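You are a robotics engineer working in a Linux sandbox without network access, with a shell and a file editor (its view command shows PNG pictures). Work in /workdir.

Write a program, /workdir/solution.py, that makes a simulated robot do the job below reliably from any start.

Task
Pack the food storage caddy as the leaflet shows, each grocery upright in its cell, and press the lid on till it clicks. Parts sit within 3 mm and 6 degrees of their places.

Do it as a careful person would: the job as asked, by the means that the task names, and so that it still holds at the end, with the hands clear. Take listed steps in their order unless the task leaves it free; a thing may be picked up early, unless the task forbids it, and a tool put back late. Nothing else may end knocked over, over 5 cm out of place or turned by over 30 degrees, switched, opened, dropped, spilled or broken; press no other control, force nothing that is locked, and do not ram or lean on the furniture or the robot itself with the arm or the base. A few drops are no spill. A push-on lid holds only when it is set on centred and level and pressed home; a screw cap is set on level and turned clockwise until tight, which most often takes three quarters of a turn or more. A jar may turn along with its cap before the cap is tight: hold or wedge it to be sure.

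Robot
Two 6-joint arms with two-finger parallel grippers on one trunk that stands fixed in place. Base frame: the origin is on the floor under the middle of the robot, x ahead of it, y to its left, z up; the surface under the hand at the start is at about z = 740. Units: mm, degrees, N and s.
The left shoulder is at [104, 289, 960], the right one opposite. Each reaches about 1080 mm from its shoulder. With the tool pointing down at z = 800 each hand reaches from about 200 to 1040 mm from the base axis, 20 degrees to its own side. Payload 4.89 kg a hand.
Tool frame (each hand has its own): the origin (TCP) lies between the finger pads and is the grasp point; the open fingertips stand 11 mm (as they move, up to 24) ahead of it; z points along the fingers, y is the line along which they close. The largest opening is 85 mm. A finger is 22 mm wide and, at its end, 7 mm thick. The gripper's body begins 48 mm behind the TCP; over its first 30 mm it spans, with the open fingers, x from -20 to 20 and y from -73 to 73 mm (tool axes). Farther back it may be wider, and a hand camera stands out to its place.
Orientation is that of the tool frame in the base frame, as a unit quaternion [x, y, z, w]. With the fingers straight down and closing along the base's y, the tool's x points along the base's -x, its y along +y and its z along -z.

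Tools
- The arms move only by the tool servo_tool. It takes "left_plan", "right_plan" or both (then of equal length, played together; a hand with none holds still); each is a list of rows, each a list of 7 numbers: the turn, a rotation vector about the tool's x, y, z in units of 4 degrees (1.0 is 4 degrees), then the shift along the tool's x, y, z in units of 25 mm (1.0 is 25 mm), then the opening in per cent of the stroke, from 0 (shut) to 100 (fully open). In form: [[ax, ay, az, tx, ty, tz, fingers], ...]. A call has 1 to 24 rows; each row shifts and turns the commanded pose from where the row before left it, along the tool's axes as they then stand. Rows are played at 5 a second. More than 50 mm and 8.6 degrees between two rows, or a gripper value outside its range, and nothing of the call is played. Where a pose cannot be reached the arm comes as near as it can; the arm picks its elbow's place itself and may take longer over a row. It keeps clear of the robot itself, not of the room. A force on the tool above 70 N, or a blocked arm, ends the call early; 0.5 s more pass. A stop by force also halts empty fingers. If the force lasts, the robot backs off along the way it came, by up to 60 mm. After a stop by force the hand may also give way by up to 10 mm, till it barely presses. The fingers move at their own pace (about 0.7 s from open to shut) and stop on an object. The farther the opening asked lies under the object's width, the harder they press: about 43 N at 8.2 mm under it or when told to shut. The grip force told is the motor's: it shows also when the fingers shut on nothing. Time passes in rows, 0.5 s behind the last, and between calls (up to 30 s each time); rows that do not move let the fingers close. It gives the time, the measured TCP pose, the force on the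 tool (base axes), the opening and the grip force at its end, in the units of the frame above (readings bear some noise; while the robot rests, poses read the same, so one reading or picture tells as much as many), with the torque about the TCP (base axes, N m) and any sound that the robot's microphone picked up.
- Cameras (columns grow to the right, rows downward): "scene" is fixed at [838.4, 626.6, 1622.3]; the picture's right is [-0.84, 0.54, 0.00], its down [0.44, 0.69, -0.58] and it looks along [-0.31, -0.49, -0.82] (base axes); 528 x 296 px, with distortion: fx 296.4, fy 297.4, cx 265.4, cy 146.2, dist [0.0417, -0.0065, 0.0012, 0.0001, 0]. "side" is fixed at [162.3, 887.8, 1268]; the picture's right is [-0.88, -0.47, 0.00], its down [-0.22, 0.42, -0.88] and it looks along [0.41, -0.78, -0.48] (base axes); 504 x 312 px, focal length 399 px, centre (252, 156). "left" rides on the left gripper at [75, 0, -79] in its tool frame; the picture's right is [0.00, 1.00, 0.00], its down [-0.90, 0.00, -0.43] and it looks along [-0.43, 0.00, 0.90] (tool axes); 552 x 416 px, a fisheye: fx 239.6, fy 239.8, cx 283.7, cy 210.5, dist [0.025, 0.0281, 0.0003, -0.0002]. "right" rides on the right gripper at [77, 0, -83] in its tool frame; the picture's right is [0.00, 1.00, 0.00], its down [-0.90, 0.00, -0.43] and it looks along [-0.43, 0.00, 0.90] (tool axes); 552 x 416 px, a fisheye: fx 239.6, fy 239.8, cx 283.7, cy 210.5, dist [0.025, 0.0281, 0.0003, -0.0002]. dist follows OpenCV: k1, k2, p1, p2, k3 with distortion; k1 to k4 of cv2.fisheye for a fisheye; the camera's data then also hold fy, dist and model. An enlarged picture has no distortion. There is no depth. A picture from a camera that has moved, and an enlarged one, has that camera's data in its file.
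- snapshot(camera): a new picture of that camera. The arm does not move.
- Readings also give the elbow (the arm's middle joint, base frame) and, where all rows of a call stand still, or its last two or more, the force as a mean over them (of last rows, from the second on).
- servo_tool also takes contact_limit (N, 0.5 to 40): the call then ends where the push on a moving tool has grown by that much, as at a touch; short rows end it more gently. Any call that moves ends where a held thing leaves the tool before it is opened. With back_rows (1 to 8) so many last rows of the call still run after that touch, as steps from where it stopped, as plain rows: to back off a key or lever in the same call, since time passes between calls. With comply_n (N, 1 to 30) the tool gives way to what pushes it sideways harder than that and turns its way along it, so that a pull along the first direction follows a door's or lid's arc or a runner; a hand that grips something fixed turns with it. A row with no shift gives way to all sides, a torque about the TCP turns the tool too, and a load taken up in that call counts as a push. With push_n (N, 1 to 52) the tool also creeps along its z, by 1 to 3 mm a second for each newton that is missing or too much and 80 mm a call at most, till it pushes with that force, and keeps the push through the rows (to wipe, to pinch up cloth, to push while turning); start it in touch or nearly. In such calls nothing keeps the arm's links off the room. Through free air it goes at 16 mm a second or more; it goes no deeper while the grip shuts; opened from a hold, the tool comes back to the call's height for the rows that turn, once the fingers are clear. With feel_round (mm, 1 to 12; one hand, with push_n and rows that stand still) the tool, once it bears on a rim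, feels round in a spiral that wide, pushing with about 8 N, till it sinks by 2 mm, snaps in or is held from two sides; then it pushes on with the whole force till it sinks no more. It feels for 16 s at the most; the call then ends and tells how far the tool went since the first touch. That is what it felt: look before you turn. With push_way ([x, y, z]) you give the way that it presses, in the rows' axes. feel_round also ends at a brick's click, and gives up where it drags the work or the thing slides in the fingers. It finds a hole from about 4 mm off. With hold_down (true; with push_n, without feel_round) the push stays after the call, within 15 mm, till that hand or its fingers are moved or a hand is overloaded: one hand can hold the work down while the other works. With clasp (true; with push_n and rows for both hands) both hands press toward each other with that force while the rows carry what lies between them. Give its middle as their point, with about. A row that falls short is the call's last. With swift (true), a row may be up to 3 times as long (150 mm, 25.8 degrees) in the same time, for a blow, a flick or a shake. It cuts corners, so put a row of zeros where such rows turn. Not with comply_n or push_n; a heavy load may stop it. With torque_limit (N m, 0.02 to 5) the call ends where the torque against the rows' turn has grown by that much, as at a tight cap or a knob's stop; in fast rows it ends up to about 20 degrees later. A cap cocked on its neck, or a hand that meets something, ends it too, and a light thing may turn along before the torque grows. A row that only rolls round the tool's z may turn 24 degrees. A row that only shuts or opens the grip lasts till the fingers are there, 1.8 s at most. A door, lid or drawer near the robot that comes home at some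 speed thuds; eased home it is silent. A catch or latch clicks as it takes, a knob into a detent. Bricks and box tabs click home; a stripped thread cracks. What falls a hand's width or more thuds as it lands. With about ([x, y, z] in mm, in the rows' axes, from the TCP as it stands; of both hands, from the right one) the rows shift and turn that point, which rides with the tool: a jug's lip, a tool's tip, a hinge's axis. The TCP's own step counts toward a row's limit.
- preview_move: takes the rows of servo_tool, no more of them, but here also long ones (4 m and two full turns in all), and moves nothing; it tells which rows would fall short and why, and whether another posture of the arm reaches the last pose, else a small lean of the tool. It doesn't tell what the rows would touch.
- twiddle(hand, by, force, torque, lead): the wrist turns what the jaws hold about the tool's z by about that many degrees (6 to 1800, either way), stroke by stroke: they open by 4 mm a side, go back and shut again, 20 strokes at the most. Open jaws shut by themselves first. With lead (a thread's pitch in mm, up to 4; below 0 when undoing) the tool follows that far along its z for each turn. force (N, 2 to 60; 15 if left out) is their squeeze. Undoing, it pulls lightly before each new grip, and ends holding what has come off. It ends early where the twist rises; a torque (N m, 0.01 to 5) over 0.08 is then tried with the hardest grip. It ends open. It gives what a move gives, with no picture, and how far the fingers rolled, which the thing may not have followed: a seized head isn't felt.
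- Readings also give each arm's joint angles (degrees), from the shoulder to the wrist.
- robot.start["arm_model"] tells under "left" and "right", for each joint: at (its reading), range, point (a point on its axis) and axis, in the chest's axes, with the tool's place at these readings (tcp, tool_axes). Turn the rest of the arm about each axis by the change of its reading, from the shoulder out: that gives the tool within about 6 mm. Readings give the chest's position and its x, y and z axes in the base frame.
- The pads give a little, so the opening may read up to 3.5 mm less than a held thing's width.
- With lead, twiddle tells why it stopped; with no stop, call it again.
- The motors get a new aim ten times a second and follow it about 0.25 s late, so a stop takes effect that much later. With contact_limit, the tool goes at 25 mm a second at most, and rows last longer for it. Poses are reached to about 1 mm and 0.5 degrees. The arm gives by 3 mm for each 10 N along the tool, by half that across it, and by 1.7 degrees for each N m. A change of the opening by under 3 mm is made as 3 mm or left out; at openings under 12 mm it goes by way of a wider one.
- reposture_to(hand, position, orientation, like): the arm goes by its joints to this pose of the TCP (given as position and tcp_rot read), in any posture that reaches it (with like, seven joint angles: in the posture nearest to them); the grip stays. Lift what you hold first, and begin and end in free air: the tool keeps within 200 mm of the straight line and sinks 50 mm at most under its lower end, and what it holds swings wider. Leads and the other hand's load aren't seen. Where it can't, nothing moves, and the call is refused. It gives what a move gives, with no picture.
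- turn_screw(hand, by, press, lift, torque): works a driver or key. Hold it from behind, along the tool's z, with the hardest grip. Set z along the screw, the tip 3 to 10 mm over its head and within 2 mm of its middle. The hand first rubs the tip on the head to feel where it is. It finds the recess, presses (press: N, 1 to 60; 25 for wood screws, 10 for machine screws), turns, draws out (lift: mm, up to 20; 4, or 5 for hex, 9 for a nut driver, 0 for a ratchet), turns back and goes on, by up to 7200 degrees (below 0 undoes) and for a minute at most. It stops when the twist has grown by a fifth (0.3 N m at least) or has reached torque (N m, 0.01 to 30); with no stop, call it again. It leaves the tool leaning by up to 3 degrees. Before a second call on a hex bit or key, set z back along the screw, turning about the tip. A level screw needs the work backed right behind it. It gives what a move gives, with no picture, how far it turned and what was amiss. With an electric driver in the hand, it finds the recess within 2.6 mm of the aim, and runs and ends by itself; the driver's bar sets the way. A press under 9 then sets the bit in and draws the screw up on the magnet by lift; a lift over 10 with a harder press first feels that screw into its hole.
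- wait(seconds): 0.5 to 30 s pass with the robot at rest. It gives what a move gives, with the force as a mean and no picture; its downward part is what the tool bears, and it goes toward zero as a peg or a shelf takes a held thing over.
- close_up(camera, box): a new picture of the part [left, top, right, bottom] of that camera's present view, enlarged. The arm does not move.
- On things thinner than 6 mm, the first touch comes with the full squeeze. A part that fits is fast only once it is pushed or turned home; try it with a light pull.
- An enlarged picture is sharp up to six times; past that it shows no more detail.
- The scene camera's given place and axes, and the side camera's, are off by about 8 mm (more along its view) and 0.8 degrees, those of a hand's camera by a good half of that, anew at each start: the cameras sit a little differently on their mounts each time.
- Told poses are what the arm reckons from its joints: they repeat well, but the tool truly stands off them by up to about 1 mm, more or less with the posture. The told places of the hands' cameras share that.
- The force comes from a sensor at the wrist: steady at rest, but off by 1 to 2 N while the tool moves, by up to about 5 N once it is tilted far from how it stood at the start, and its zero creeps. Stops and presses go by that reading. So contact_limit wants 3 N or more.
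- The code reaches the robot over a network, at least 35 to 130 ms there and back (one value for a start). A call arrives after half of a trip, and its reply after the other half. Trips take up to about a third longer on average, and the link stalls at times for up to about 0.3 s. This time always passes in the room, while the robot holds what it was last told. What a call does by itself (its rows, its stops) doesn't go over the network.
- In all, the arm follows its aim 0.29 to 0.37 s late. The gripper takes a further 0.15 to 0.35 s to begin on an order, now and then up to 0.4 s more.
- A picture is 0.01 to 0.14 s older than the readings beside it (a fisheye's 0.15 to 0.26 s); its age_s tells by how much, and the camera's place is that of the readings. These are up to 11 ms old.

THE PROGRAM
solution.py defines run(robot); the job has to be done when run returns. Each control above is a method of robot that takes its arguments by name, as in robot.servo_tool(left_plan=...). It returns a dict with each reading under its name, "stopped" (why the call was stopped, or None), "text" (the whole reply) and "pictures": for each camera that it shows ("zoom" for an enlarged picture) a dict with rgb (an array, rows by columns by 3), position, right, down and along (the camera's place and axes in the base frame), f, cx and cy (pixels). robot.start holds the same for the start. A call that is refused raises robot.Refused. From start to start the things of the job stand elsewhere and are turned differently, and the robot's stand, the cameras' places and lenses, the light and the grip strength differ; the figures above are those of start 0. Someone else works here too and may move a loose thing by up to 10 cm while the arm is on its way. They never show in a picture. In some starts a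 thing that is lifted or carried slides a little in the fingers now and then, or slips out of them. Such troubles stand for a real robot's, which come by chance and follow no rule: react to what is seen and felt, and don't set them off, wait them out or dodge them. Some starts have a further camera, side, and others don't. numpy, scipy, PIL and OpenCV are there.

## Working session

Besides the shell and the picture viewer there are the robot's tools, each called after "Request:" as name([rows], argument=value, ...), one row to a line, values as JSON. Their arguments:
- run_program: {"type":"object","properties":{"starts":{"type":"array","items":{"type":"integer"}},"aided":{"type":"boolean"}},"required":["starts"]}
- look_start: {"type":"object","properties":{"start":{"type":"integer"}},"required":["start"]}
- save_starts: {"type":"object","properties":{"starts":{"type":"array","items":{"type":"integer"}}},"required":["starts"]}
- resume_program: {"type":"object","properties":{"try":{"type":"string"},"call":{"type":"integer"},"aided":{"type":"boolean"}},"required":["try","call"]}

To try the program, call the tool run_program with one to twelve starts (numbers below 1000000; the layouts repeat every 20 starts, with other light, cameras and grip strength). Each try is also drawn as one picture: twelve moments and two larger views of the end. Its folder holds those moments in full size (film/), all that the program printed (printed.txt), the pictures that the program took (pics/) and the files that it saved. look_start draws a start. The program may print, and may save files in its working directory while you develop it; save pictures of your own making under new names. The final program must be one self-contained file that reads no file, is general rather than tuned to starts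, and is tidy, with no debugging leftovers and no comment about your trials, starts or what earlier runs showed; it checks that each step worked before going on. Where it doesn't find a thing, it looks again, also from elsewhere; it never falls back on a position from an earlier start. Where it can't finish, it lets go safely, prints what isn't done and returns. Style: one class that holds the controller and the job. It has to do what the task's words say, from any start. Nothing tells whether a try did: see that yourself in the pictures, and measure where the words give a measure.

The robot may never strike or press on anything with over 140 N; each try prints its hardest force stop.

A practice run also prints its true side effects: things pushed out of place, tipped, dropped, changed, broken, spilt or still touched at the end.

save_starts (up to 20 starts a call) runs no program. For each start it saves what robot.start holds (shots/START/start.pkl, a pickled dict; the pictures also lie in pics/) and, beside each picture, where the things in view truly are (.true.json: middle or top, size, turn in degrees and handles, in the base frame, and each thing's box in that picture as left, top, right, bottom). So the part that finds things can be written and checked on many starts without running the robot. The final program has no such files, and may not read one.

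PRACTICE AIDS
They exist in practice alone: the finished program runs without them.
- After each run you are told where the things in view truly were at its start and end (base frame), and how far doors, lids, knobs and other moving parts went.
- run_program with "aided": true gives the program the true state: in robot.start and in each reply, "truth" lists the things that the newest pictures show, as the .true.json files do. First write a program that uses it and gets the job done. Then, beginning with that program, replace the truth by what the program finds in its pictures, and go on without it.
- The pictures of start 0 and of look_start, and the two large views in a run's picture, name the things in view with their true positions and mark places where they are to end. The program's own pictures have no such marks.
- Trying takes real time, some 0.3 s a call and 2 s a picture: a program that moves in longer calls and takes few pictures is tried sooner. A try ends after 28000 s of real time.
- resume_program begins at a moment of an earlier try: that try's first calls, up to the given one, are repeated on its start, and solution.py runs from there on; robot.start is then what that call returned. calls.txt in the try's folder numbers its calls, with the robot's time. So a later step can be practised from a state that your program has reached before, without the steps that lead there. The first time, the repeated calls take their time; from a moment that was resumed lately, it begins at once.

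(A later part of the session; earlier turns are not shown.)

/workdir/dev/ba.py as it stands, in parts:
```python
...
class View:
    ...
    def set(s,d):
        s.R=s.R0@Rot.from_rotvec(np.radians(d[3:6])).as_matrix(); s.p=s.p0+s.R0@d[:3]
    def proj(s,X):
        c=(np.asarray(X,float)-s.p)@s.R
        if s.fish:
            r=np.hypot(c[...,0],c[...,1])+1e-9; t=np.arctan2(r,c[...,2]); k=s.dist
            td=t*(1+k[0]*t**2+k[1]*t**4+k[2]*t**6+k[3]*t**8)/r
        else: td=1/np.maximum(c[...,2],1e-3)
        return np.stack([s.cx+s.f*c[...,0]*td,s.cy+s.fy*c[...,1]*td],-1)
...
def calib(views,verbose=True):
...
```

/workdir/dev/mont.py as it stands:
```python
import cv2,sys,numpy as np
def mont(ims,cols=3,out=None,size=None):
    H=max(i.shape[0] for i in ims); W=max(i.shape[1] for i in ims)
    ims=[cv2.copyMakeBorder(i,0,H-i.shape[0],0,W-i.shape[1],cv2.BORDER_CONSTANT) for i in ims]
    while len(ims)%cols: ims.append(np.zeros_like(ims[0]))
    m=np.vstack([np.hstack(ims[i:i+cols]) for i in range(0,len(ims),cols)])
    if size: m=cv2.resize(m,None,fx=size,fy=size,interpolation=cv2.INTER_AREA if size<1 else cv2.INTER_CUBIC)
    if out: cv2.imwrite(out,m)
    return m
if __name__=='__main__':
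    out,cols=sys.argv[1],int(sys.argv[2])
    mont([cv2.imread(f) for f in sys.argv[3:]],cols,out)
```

View /workdir/v/a.png

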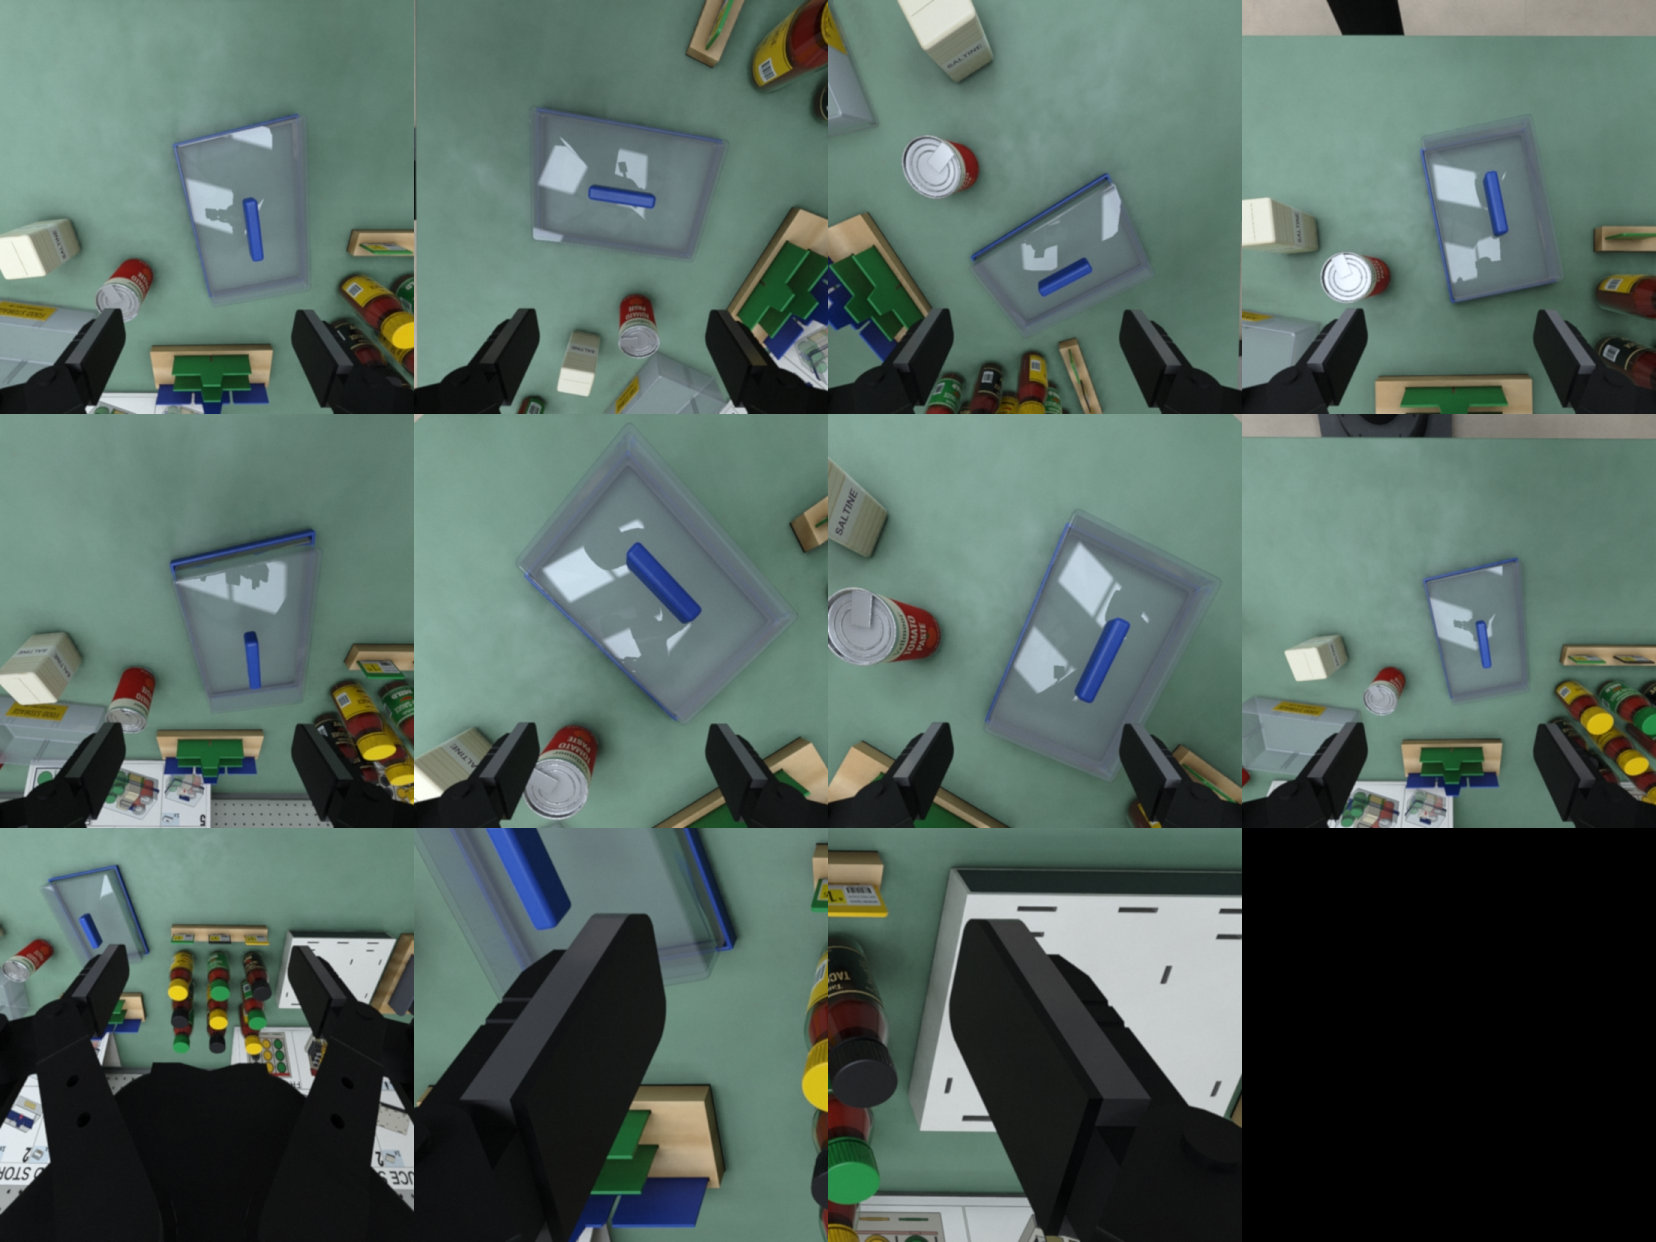

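```bash
cd /workdir; cat > dev/t1.py <<'E'
import sys,re; sys.path.insert(0,'dev')
from ba import *
from mont import mont
np.set_printoptions(suppress=True,linewidth=200)
ims=[]
for st in (0,6,4):
    log=pickle.load(open(f'/workdir/runs/003_start{st}/log.pkl','rb'))
    ls=[l for l in open(f'/workdir/runs/003_start{st}/printed.txt') if l.startswith('   ')][-18:]
    rd=[[eval(x) for x in re.findall(r'\[.*?\]',l)] for l in ls]
    for hi,hand in enumerate(('left','right')):
        L=[(View(list(r['pictures'].values())[0],-0.5),t,b,r) for h,t,b,r in log if h==hand]
        d=calib([v for v,t,b,r in L if t!='fingers'])
        S=[l[0] for l in L if l[2] is None]; Q=rd[hi*9:hi*9+9]
        Rm=Rot.from_matrix([Rot.from_quat(q[1]).as_matrix().T@v.R0 for v,q in zip(S,Q)]).mean().as_matrix()
        pm=np.array([Rm@v.R0.T@(v.p0-q[0]) for v,q in zip(S,Q)])
        print(np.round(pm.T,1), np.round(Rot.from_matrix(Rm).as_euler('ZYX',degrees=True),2))
        pm=pm.mean(0)
        row=[]
        for (v,t,b,r),y0 in zip([l for l in L if l[1]=='fingers'][2:],(-57,33)):
            v.R0=Rm; v.p0=pm; v.set(d)
            Y,Z=np.meshgrid(y0+np.arange(240)/10,20-np.arange(520)/10)
            uv=v.proj(np.stack([Y*0+11,Y,Z],-1)).astype(np.float32)
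            im=cv2.remap(v.rgb[...,::-1],uv[...,0],uv[...,1],cv2.INTER_CUBIC)
            im=(255*(im/255.)**0.5).astype(np.uint8)
            x=int(((-42.5 if y0<0 else 42.5)-y0)*10); im[::4,x]=(0,0,255); im[90,::4]=(0,0,255); im[90+375,::4]=(0,0,255)
            row.append(im)
        ims.append(np.hstack(row))
mont(ims,3,'v/a.png')
E
python3 dev/t1.py
```

```text
n 2990 2637 med 0.23 d [  1.17   2.77 -16.32   0.49  -0.36   0.34] sd [0.07 0.07 0.19 0.01 0.01 0.03]
[[ 75.   74.6  74.8  74.9  74.8  74.7  75.   75.2  75. ]
 [ -0.1  -0.2   0.2  -0.4  -0.1  -0.3  -0.   -0.2   0.1]
 [-78.4 -78.7 -78.7 -78.7 -78.7 -78.3 -78.8 -78.7 -78.8]] [ 90.06   0.04 -25.45]
n 3590 2950 med 0.228 d [ 0.25  1.13 -1.64 -0.07  0.4  -0.05] sd [0.08 0.07 0.16 0.01 0.01 0.02]
[[ 75.8  76.8  76.3  75.9  76.1  76.7  75.8  75.8  75.9]
 [  0.4   0.9  -0.6   0.6   0.5   0.8   0.1   0.5   0.5]
 [-82.5 -82.5 -82.8 -83.1 -82.6 -82.3 -82.8 -82.7 -82.6]] [ 90.07   0.05 -25.45]
n 2637 2205 med 0.269 d [-0.92  5.36 -1.16  0.15 -0.02 -0.35] sd [0.07 0.07 0.22 0.01 0.01 0.03]
[[ 76.6  77.1  76.8  76.4  76.5  76.8  76.8  76.6  76.6]
 [  0.3   0.3  -0.2  -0.3   0.2   0.4   0.1  -0.    0.1]
 [-83.  -82.7 -83.1 -82.9 -82.9 -83.2 -83.  -83.3 -83. ]] [ 89.96   0.02 -25.57]
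n 2770 2175 med 0.296 d [ 3.93 -5.32  3.02  0.25 -0.12  0.24] sd [0.08 0.08 0.21 0.01 0.02 0.03]
[[ 77.6  77.5  77.1  77.4  77.9  77.5  77.7  77.5  77.8]
 [ -0.2  -0.8   0.7  -0.1   0.   -0.5   0.2  -0.1  -0.3]
 [-82.7 -82.4 -82.6 -82.1 -83.  -82.8 -82.4 -82.7 -82.6]] [ 89.99   0.04 -25.55]
n 5748 5185 med 0.244 d [ 0.45  1.12 -5.65  0.19 -0.35  0.43] sd [0.05 0.05 0.12 0.01 0.01 0.02]
[[ 77.   76.5  76.7  76.7  77.   77.   76.9  77.   77.1]
 [ -0.   -0.    0.2  -0.2   0.3   0.1   0.1   0.4  -0.1]
 [-83.1 -83.3 -83.  -82.9 -83.  -82.9 -83.  -82.8 -82.8]] [ 89.99  -0.08 -25.45]
n 3203 2601 med 0.248 d [ 6.97  5.6  -6.57 -0.17  0.14  0.17] sd [0.08 0.07 0.16 0.01 0.01 0.02]
[[ 76.   75.7  77.3  75.9  76.4  75.7  76.5  76.1  76.3]
 [ -0.9   0.8  -0.8  -0.5  -0.4  -0.2  -1.2  -0.6  -0.7]
 [-82.6 -82.6 -82.4 -83.1 -82.  -82.9 -82.6 -82.5 -82.2]] [ 90.03  -0.06 -25.48]
```

View /workdir/v/a.png

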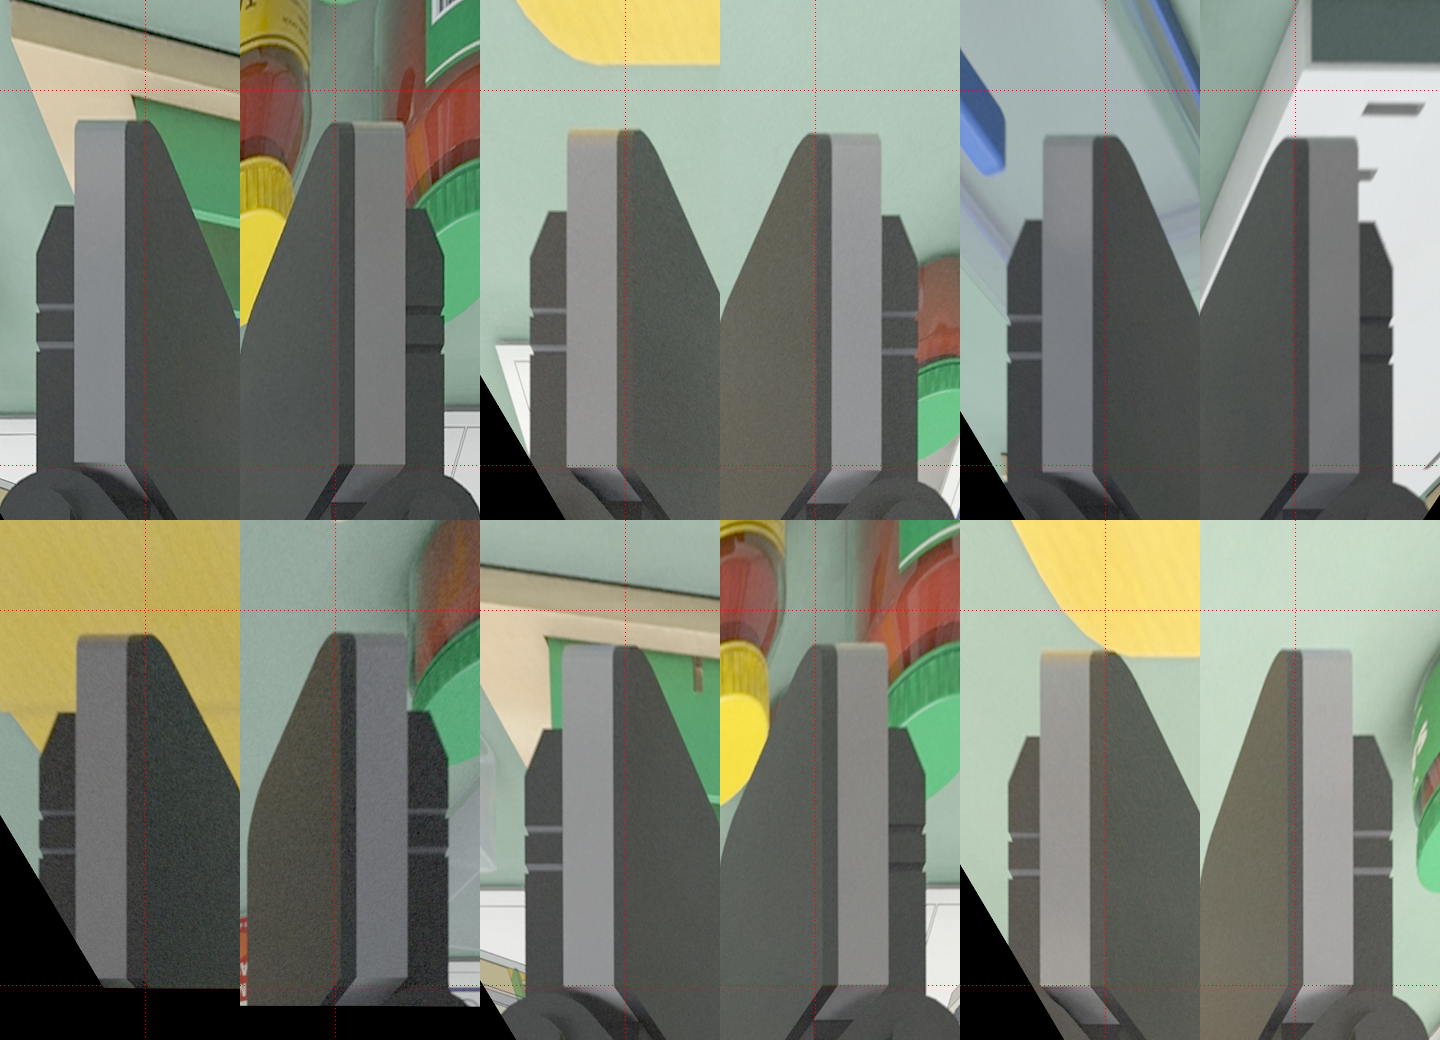

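```bash
cd /workdir; cat > dev/base.py <<'E'
import numpy as np, cv2, math, pickle
from types import SimpleNamespace as NS
from scipy.spatial.transform import Rotation as Rot
from scipy.optimize import least_squares
np.set_printoptions(suppress=True,linewidth=200,precision=2)
def down(yaw=0., pitch=0.):
    return (Rot.from_euler('z',yaw,degrees=True)*Rot.from_quat([0,1,0,0])*Rot.from_euler('y',-pitch,degrees=True)).as_matrix()
def rv(R): return Rot.from_matrix(R).as_rotvec(degrees=True)
def rm(v): return Rot.from_rotvec(v,degrees=True).as_matrix()
def bend(k,t): return t*(1+k[0]*t**2+k[1]*t**4+k[2]*t**6+k[3]*t**8)
def pix(v,c):
    if v.dist is None: s=1/np.maximum(c[...,2],1e-3)
    else:
        r=np.hypot(c[...,0],c[...,1])+1e-9; s=bend(v.dist,np.arctan2(r,c[...,2]))/r
    return c[...,:2]*s[...,None]*v.f+v.c
def proj(v,X): return pix(v,(np.asarray(X,float)-v.p)@v.R)
def camray(v,uv):
    xy=(np.asarray(uv,float)-v.c)/v.f; r=np.linalg.norm(xy,axis=-1,keepdims=True)+1e-9
    if v.dist is None: t=np.arctan(r)
    else:
        g=np.linspace(0,1.6,2000); t=np.interp(r,bend(v.dist,g),g)
    return np.concatenate([xy/r*np.sin(t),np.cos(t)],-1)
def on(v,uv,z):
    d=camray(v,uv)@v.R.T; return v.p+d*((z-v.p[2])/d[...,2])[...,None]
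def mkview(pic,tcp=None,hand=None):
    v=NS(rgb=pic['rgb'],f=np.array([pic['f'],pic.get('fy',pic['f'])]),c=np.array([pic['cx'],pic['cy']])-0.5,dist=np.array(pic['dist'][:4]) if pic.get('model')=='fisheye' else None,hand=hand)
    v.R0=Rot.from_matrix(np.array([pic['right'],pic['down'],pic['along']]).T).as_matrix(); v.p0=np.array(pic['position'],float)
    v.tcp=None if tcp is None else np.array(tcp,float); v.R=v.R0; v.p=v.p0
    return v
def mount(v,m):
    v.R=v.R0@rm(m[3:]); v.p=v.tcp+v.R0@m[:3]; return v
def calib(views,m0):
    sift=cv2.SIFT_create(2000,contrastThreshold=0.015,enable_precise_upscale=True)
    F=[]
    for v in views:
        kp,de=sift.detectAndCompute(cv2.cvtColor(v.rgb,cv2.COLOR_RGB2GRAY),None)
        keep=[i for i,k in enumerate(kp) if k.size<12]
        de=de[keep]; de=np.sqrt(de/de.sum(1,keepdims=True))
        F.append((camray(v,np.array([kp[i].pt for i in keep])),de))
    M=[]
    for i in range(len(views)):
        for j in range(i):
            if np.linalg.norm(views[i].p0-views[j].p0)<20: continue
            for a,b in cv2.BFMatcher().knnMatch(F[i][1],F[j][1],k=2):
                if a.distance<0.75*b.distance: M.append((F[i][0][a.queryIdx],F[j][0][a.trainIdx],i,j))
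    A,Bq,I,J=[np.array(x) for x in zip(*M)]
    R0=np.array([v.R0 for v in views]);P0=np.array([v.tcp for v in views])
    def res(d,full=False):
        R=R0@rm(d[3:6]); P=P0+R0@d[:3]
        a=np.einsum('nij,nj->ni',R[I],A); b=np.einsum('nij,nj->ni',R[J],Bq); t=P[J]-P[I]
        n=np.cross(a,b); e=(t*n).sum(1)/np.sqrt((np.cross(t,a)**2).sum(1)+(np.cross(t,b)**2).sum(1))
        if full:
            s=(np.cross(t,b)*n).sum(1)/((n*n).sum(1)+1e-12); return e*400,P[I]+a*s[:,None],s
        return e*400
    d=m0.copy()
    e,X,s=res(d,True); k=(abs(e)<20)&(X[:,2]>700)&(X[:,2]<1000)&(s>150)&(s<700)
    A,Bq,I,J=A[k],Bq[k],I[k],J[k]
    for sc in(4,1,0.4):
        r=least_squares(res,d,loss='cauchy',f_scale=sc); d=r.x
    e=res(d); k=abs(e)<1.5
    return d,(len(e),int(k.sum()),round(float(np.median(abs(e[k]))),3),np.sqrt(np.diag(np.linalg.inv(r.jac.T@r.jac)))*0.3)
class B:
    def __init__(s,robot):
        s.r=robot; s.last=robot.start; s.H=('left','right')
        s.aim={h:s.pose(h) for h in s.H}
        s.g={h:100. for h in s.H}
        s.fish={h:mkview(robot.start['pictures'][h],s.pose(h)[0],h) for h in s.H}
        s.m={h:np.r_[v.R0.T@(v.p0-v.tcp),0,0,0] for h,v in s.fish.items()}
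        s.Rm={h:s.pose(h)[1].T@v.R0 for h,v in s.fish.items()}
        s.views=[]; s.f=open('log.txt','w')
    def log(s,*a): print(*a,file=s.f,flush=True)
    def pose(s,h): return np.array(s.last[h+'_position'],float),Rot.from_quat(s.last[h+'_tcp_rot']).as_matrix()
    def go(s,h,p,R=None,g=None,step=45,rest=1,**kw):
        p0,R0=s.aim[h]
        p=np.array(p,float); R=R0 if R is None else R
        g=s.g[h] if g is None else g
        w=rv(R0.T@R)
        n=max(1,int(math.ceil(max(np.linalg.norm(p-p0)/step,np.linalg.norm(w)/8))))
        rows=[[float(x) for x in [*(w/n/4),*((R0@rm(w*i/n)).T@(p-p0)/n/25),g]] for i in range(n)]+[[0,0,0,0,0,0,g]]*rest
        for i in range(0,len(rows),24):
            s.last=s.r.servo_tool(**{h+'_plan':rows[i:i+24]},**kw)
            if s.last['stopped']: break
        s.g[h]=g
        s.aim[h]=s.pose(h) if s.last['stopped'] else (p,R)
        q,Q=s.pose(h)
        s.log(h,'->',p,'err',q-p,rv(R.T@Q),'F',s.last[h+'_ft_force'],'T',s.last[h+'_ft_torque'],'w',s.last[h+'_gripper_width'],s.last[h+'_grasp_force'],s.last['stopped'],'t',s.last['clock'],s.last.get('sound',''))
        return s.last
    def cam_pose(s,h):
        p,R=s.pose(h); Rc=R@s.Rm[h]; return p+Rc@s.m[h][:3],Rc@rm(s.m[h][3:])
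    def snap(s,h,pts=None,tag=None,box=None):
        if pts is None and box is None: pic=s.r.snapshot(camera=h)['pictures'][h]
        else:
            if box is None:
                p,R=s.cam_pose(h); c=(np.array(pts,float)-p)@R; xy=c[:,:2]/c[:,2:]
                mid=(xy.max(0)+xy.min(0))/2; half=max((xy.max(0)-xy.min(0)).max()/2,0.19)
                want=np.r_[mid-half,mid+half]; F=s.fish[h]
                def miss(b):
                    r=camray(F,[[b[0],b[1]],[b[2],b[1]],[b[0],b[3]],[b[2],b[3]]]); q=r[:,:2]/r[:,2:]
                    return np.r_[q.min(0),q.max(0)]-want
                box=least_squares(miss,pix(F,np.c_[want.reshape(2,2),[1,1]]).ravel()).x
                box=np.clip(np.round(box),0,[552,416,552,416])
            pic=s.r.close_up(camera=h,box=[int(b) for b in box])['pictures']['zoom']
        v=mount(mkview(pic,s.pose(h)[0],h),s.m[h]); v.tag=tag; v.tool=s.pose(h); s.views.append(v); return v
    def view(s,h,target,dist,yaw,pitch,off=10):
        R=down(yaw,pitch); Rc=R@s.Rm[h]
        al=Rc@rm([off,0,0])@[0,0,1]
        s.go(h,np.array(target)-al*dist-Rc@s.m[h][:3],R,rest=2)
    def calibrate(s,h,c):
        vs=[]
        for yaw,pitch,d in[(0,0,330),(-70,0,330),(-35,-15,280),(0,-25,330),(35,-15,280),(70,0,330),(0,20,330),(0,0,420)]:
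            s.view(h,c,d,yaw,pitch); vs.append(s.snap(h,tag='cal'))
        m,info=calib(vs,s.m[h]); s.log('calib',h,m-s.m[h],info); s.m[h]=m
        for v in s.views:
            if v.hand==h: mount(v,m)
    def save(s,name='views'): pickle.dump([vars(v) for v in s.views],open(name+'.pkl','wb'))
def load(path): return [NS(**d) for d in pickle.load(open(path,'rb'))]
def ball(c,r): return [np.array(c)+r*np.array(d) for d in([1,0,0],[-1,0,0],[0,1,0],[0,-1,0],[0,0,1],[0,0,-1])]
E
cat dev/base.py > solution.py; cat >> solution.py <<'E'
def run(robot):
    b=B(robot); h='left'
    b.go('right',[450,-500,1100])
    b.calibrate(h,[650,300,740])
    C=np.array([510,126,800.])
    b.view(h,C,230,0,-15); b.snap(h,ball(C,120),'caddy')
    b.view(h,C,230,90,-15); b.snap(h,ball(C,120),'caddy')
    for d,yaw,pitch in(([65,33,0],0,-15),([65,-33,0],0,-15),([0,98,0],0,-15),([0,-98,0],0,-15),([65,33,-15],0,25),([0,98,-15],90,25),([0,98,-15],0,-5),([66,100,0],0,-15)):
        b.view(h,C+d,170,yaw,pitch); b.snap(h,ball(C+d,25),'rib')
        b.go(h,b.aim[h][0]+[0,0,40])
    P=np.array([707,372,790.])
    b.go(h,[600,300,1000])
    b.view(h,P,230,-10,-15); b.snap(h,ball(P,110),'part')
    b.view(h,P,230,-10,25); b.snap(h,ball(P,110),'part'); b.snap(h,ball(P,45),'part')
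    b.view(h,P,230,80,10); b.snap(h,ball(P,110),'part'); b.snap(h,ball(P,45),'part')
    L=np.array([444,375,790.])
    b.go(h,[500,300,1000])
    b.view(h,L,230,-11,-15); b.snap(h,ball(L,120),'lid')
    b.view(h,L,280,79,25); b.snap(h,ball(L,120),'lid'); b.snap(h,ball(L,45),'lid');  b.snap(h,ball(L+[50,-115,-35],45),'lid')
    b.go(h,[500,100,1000],down())
    for G in ([708,162,790],[639,64,790],[671,-156,790]):
        b.view(h,G,240,0,-15); b.snap(h,ball(G,45),'groc')
        b.view(h,G,240,0,35); b.snap(h,ball(G,55),'groc')
        b.go(h,b.aim[h][0]+[0,0,80])
    b.save()
E
```

```text
(no output)
```

Request:
run_program(starts=[0], aided=true)

```text
start 0: the program ran to its end; ended at 101 s after 77 calls; force stops 0; side effects: none; picture: runs/004_start0/film.png
truly, at the start (base frame, mm): storage caddy middle [510.0, 126.0, 770.0], turned -90.0 degrees; long partition middle [741.0, 366.0, 780.0], turned -100.0 degrees; short partition middle [707.0, 372.0, 780.0], turned -100.0 degrees; short partition middle [672.0, 378.0, 780.0], turned -100.0 degrees; tomato paste can middle [374.0, -102.0, 783.0], turned -31.0 degrees; tomato paste can middle [708.0, 162.0, 783.0], turned 86.0 degrees; saltine stack middle [538.0, -113.0, 783.0], turned 111.0 degrees; saltine stack middle [639.0, 64.0, 783.0], turned -75.0 degrees; salsa jar middle [671.0, -156.0, 780.0], turned -50.0 degrees; salsa jar middle [758.0, -187.0, 780.0], turned 96.0 degrees; caddy lid middle [444.0, 375.0, 777.0], turned 79.0 degrees; hot sauce bottle middle [637.0, 543.0, 799.0], turned -105.0 degrees; medium sauce bottle middle [555.0, 543.0, 799.0], turned -115.0 degrees; mild sauce bottle middle [719.0, 543.0, 799.0], turned -80.0 degrees; medium sauce bottle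 middle [637.0, 625.0, 799.0], turned -30.0 degrees; mild sauce bottle middle [555.0, 625.0, 799.0], turned -55.0 degrees
truly, at the end (base frame, mm): storage caddy middle [510.0, 126.0, 770.0], turned -90.0 degrees; long partition middle [741.0, 366.0, 780.0], turned -100.0 degrees; short partition middle [707.0, 372.0, 780.0], turned -100.0 degrees; short partition middle [672.0, 378.0, 780.0], turned -100.0 degrees; tomato paste can middle [374.0, -102.0, 783.0], turned -31.0 degrees; tomato paste can middle [708.0, 162.0, 783.0], turned 86.0 degrees; saltine stack middle [538.0, -113.0, 783.0], turned 111.0 degrees; saltine stack middle [639.0, 64.0, 783.0], turned -75.0 degrees; salsa jar middle [671.0, -156.0, 780.0], turned -50.0 degrees; salsa jar middle [758.0, -187.0, 780.0], turned 96.0 degrees; caddy lid middle [444.0, 375.0, 777.0], turned 79.0 degrees; sardine tin middle [512.0, -335.0, 750.0], turned -2.0 degrees; yellow mailer left back ear middle [456.0, -513.0, 741.0], turned to 0.0 degrees (shut 90.0, open 0.0); yellow mailer left outer wall middle [364.0, -505.0, 741.0], turned to 0.0 degrees (shut 90.0, open 0.0); yellow mailer left wall top middle [364.0, -470.0, 741.0], turned to 0.0 degrees (shut 90.0, open 0.0); yellow mailer left lid wing middle [549.0, -525.0, 741.0], turned to 0.0 degrees (shut 90.0, open 0.0)
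truly, parts that move: yellow mailer left back ear turns from 90 (shut) to 0 (open) degrees: 0 at the start, 0 to 0 on the way, 0 at the end; yellow mailer left outer wall turns from 90 (shut) to 0 (open) degrees: 0 at the start, 0 to 0 on the way, 0 at the end; yellow mailer left wall top turns from 90 (shut) to 0 (open) degrees: 0 at the start, 0 to 0 on the way, 0 at the end; yellow mailer left lid wing turns from 90 (shut) to 0 (open) degrees: 0 at the start, 0 to 0 on the way, 0 at the end; yellow mailer left inner wall turns from 90 (shut) to 0 (open) degrees: 0 at the start, 0 to 0 on the way, 0 at the end
```

```bash
cd /workdir; grep calib runs/004_start0/log.txt; cut -c1-90 runs/004_start0/log.txt | sed -n 2,14p; cat > dev/t2.py <<'E'
import sys; sys.path.insert(0,'dev')
from base import *
from mont import mont
V=load('runs/004_start0/views.pkl')
mont([v.rgb[...,::-1] for v in V if v.tag in('rib',)][:6],3,'v/a.png')
mont([v.rgb[...,::-1] for v in V if v.tag in('part',)]+[v.rgb[...,::-1] for v in V if v.tag in('rib',)][7:],3,'v/b.png')
mont([v.rgb[...,::-1] for v in V if v.tag in('lid','caddy')],3,'v/c.png')
mont([v.rgb[...,::-1] for v in V if v.tag in('groc',)],3,'v/d.png')
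E
python3 dev/t2.py
```

```text
calib left [  1.75   3.29 -15.49   0.58  -0.39   0.39] (1415, 1211, 0.251, array([0.12, 0.11, 0.29, 0.02, 0.02, 0.03]))
left -> [637.1  300.22 979.48] err [-0.2  -0.12 -0.28] [0. 0. 0.] F [0.1, 0.0, 0.0] T [0.0
left -> [645.79 312.19 979.48] err [-0.49 -0.09 -0.28] [ 0.25 -0.04 -0.2 ] F [-0.5, -0.1, 
left -> [691.02 271.56 924.66] err [-0.42 -0.36  0.34] [-0.12  0.22 -0.16] F [0.5, 0.1, -0
left -> [739.52 300.22 962.49] err [-0.92  0.08 -0.59] [-0.09  0.07 -0.14] F [0.1, 0.6, -2
left -> [690.76 328.82 924.66] err [-0.46 -0.32  0.24] [0.14 0.23 0.01] F [-0.1, 0.7, -0.4
left -> [645.39 287.95 979.48] err [-0.19 -0.15  0.22] [ 0.23 -0.12 -0.05] F [1.1, 0.1, -0
left -> [555.97 300.22 960.62] err [-0.27 -0.42 -0.22] [-0.25 -0.04 -0.07] F [0.7, 0.1, 1.
left -> [ 613.13  300.19 1066.23] err [-0.33 -0.39  0.77] [-0.11  0.   -0.11] F [0.7, 0.5,
calib left [  1.75   3.29 -15.49   0.58  -0.39   0.39] (1415, 1211, 0.251, array([0.12, 0.
left -> [559.87 124.49 918.83] err [-0.67 -0.29  0.27] [-0.23  0.17 -0.03] F [0.4, 1.1, -0
left -> [511.51 175.87 918.83] err [-1.11 -0.37  0.37] [-0.24  0.19 -0.03] F [1.2, 0.9, -0
left -> [625.34 157.51 858.83] err [-0.54 -1.21  0.17] [ 0.26  0.17 -0.2 ] F [-0.1, 1.0, -
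left -> [625.34 157.51 898.83] err [-0.64 -0.81  0.27] [0.08 0.17 0.24] F [0.2, -0.1, -0.9
```

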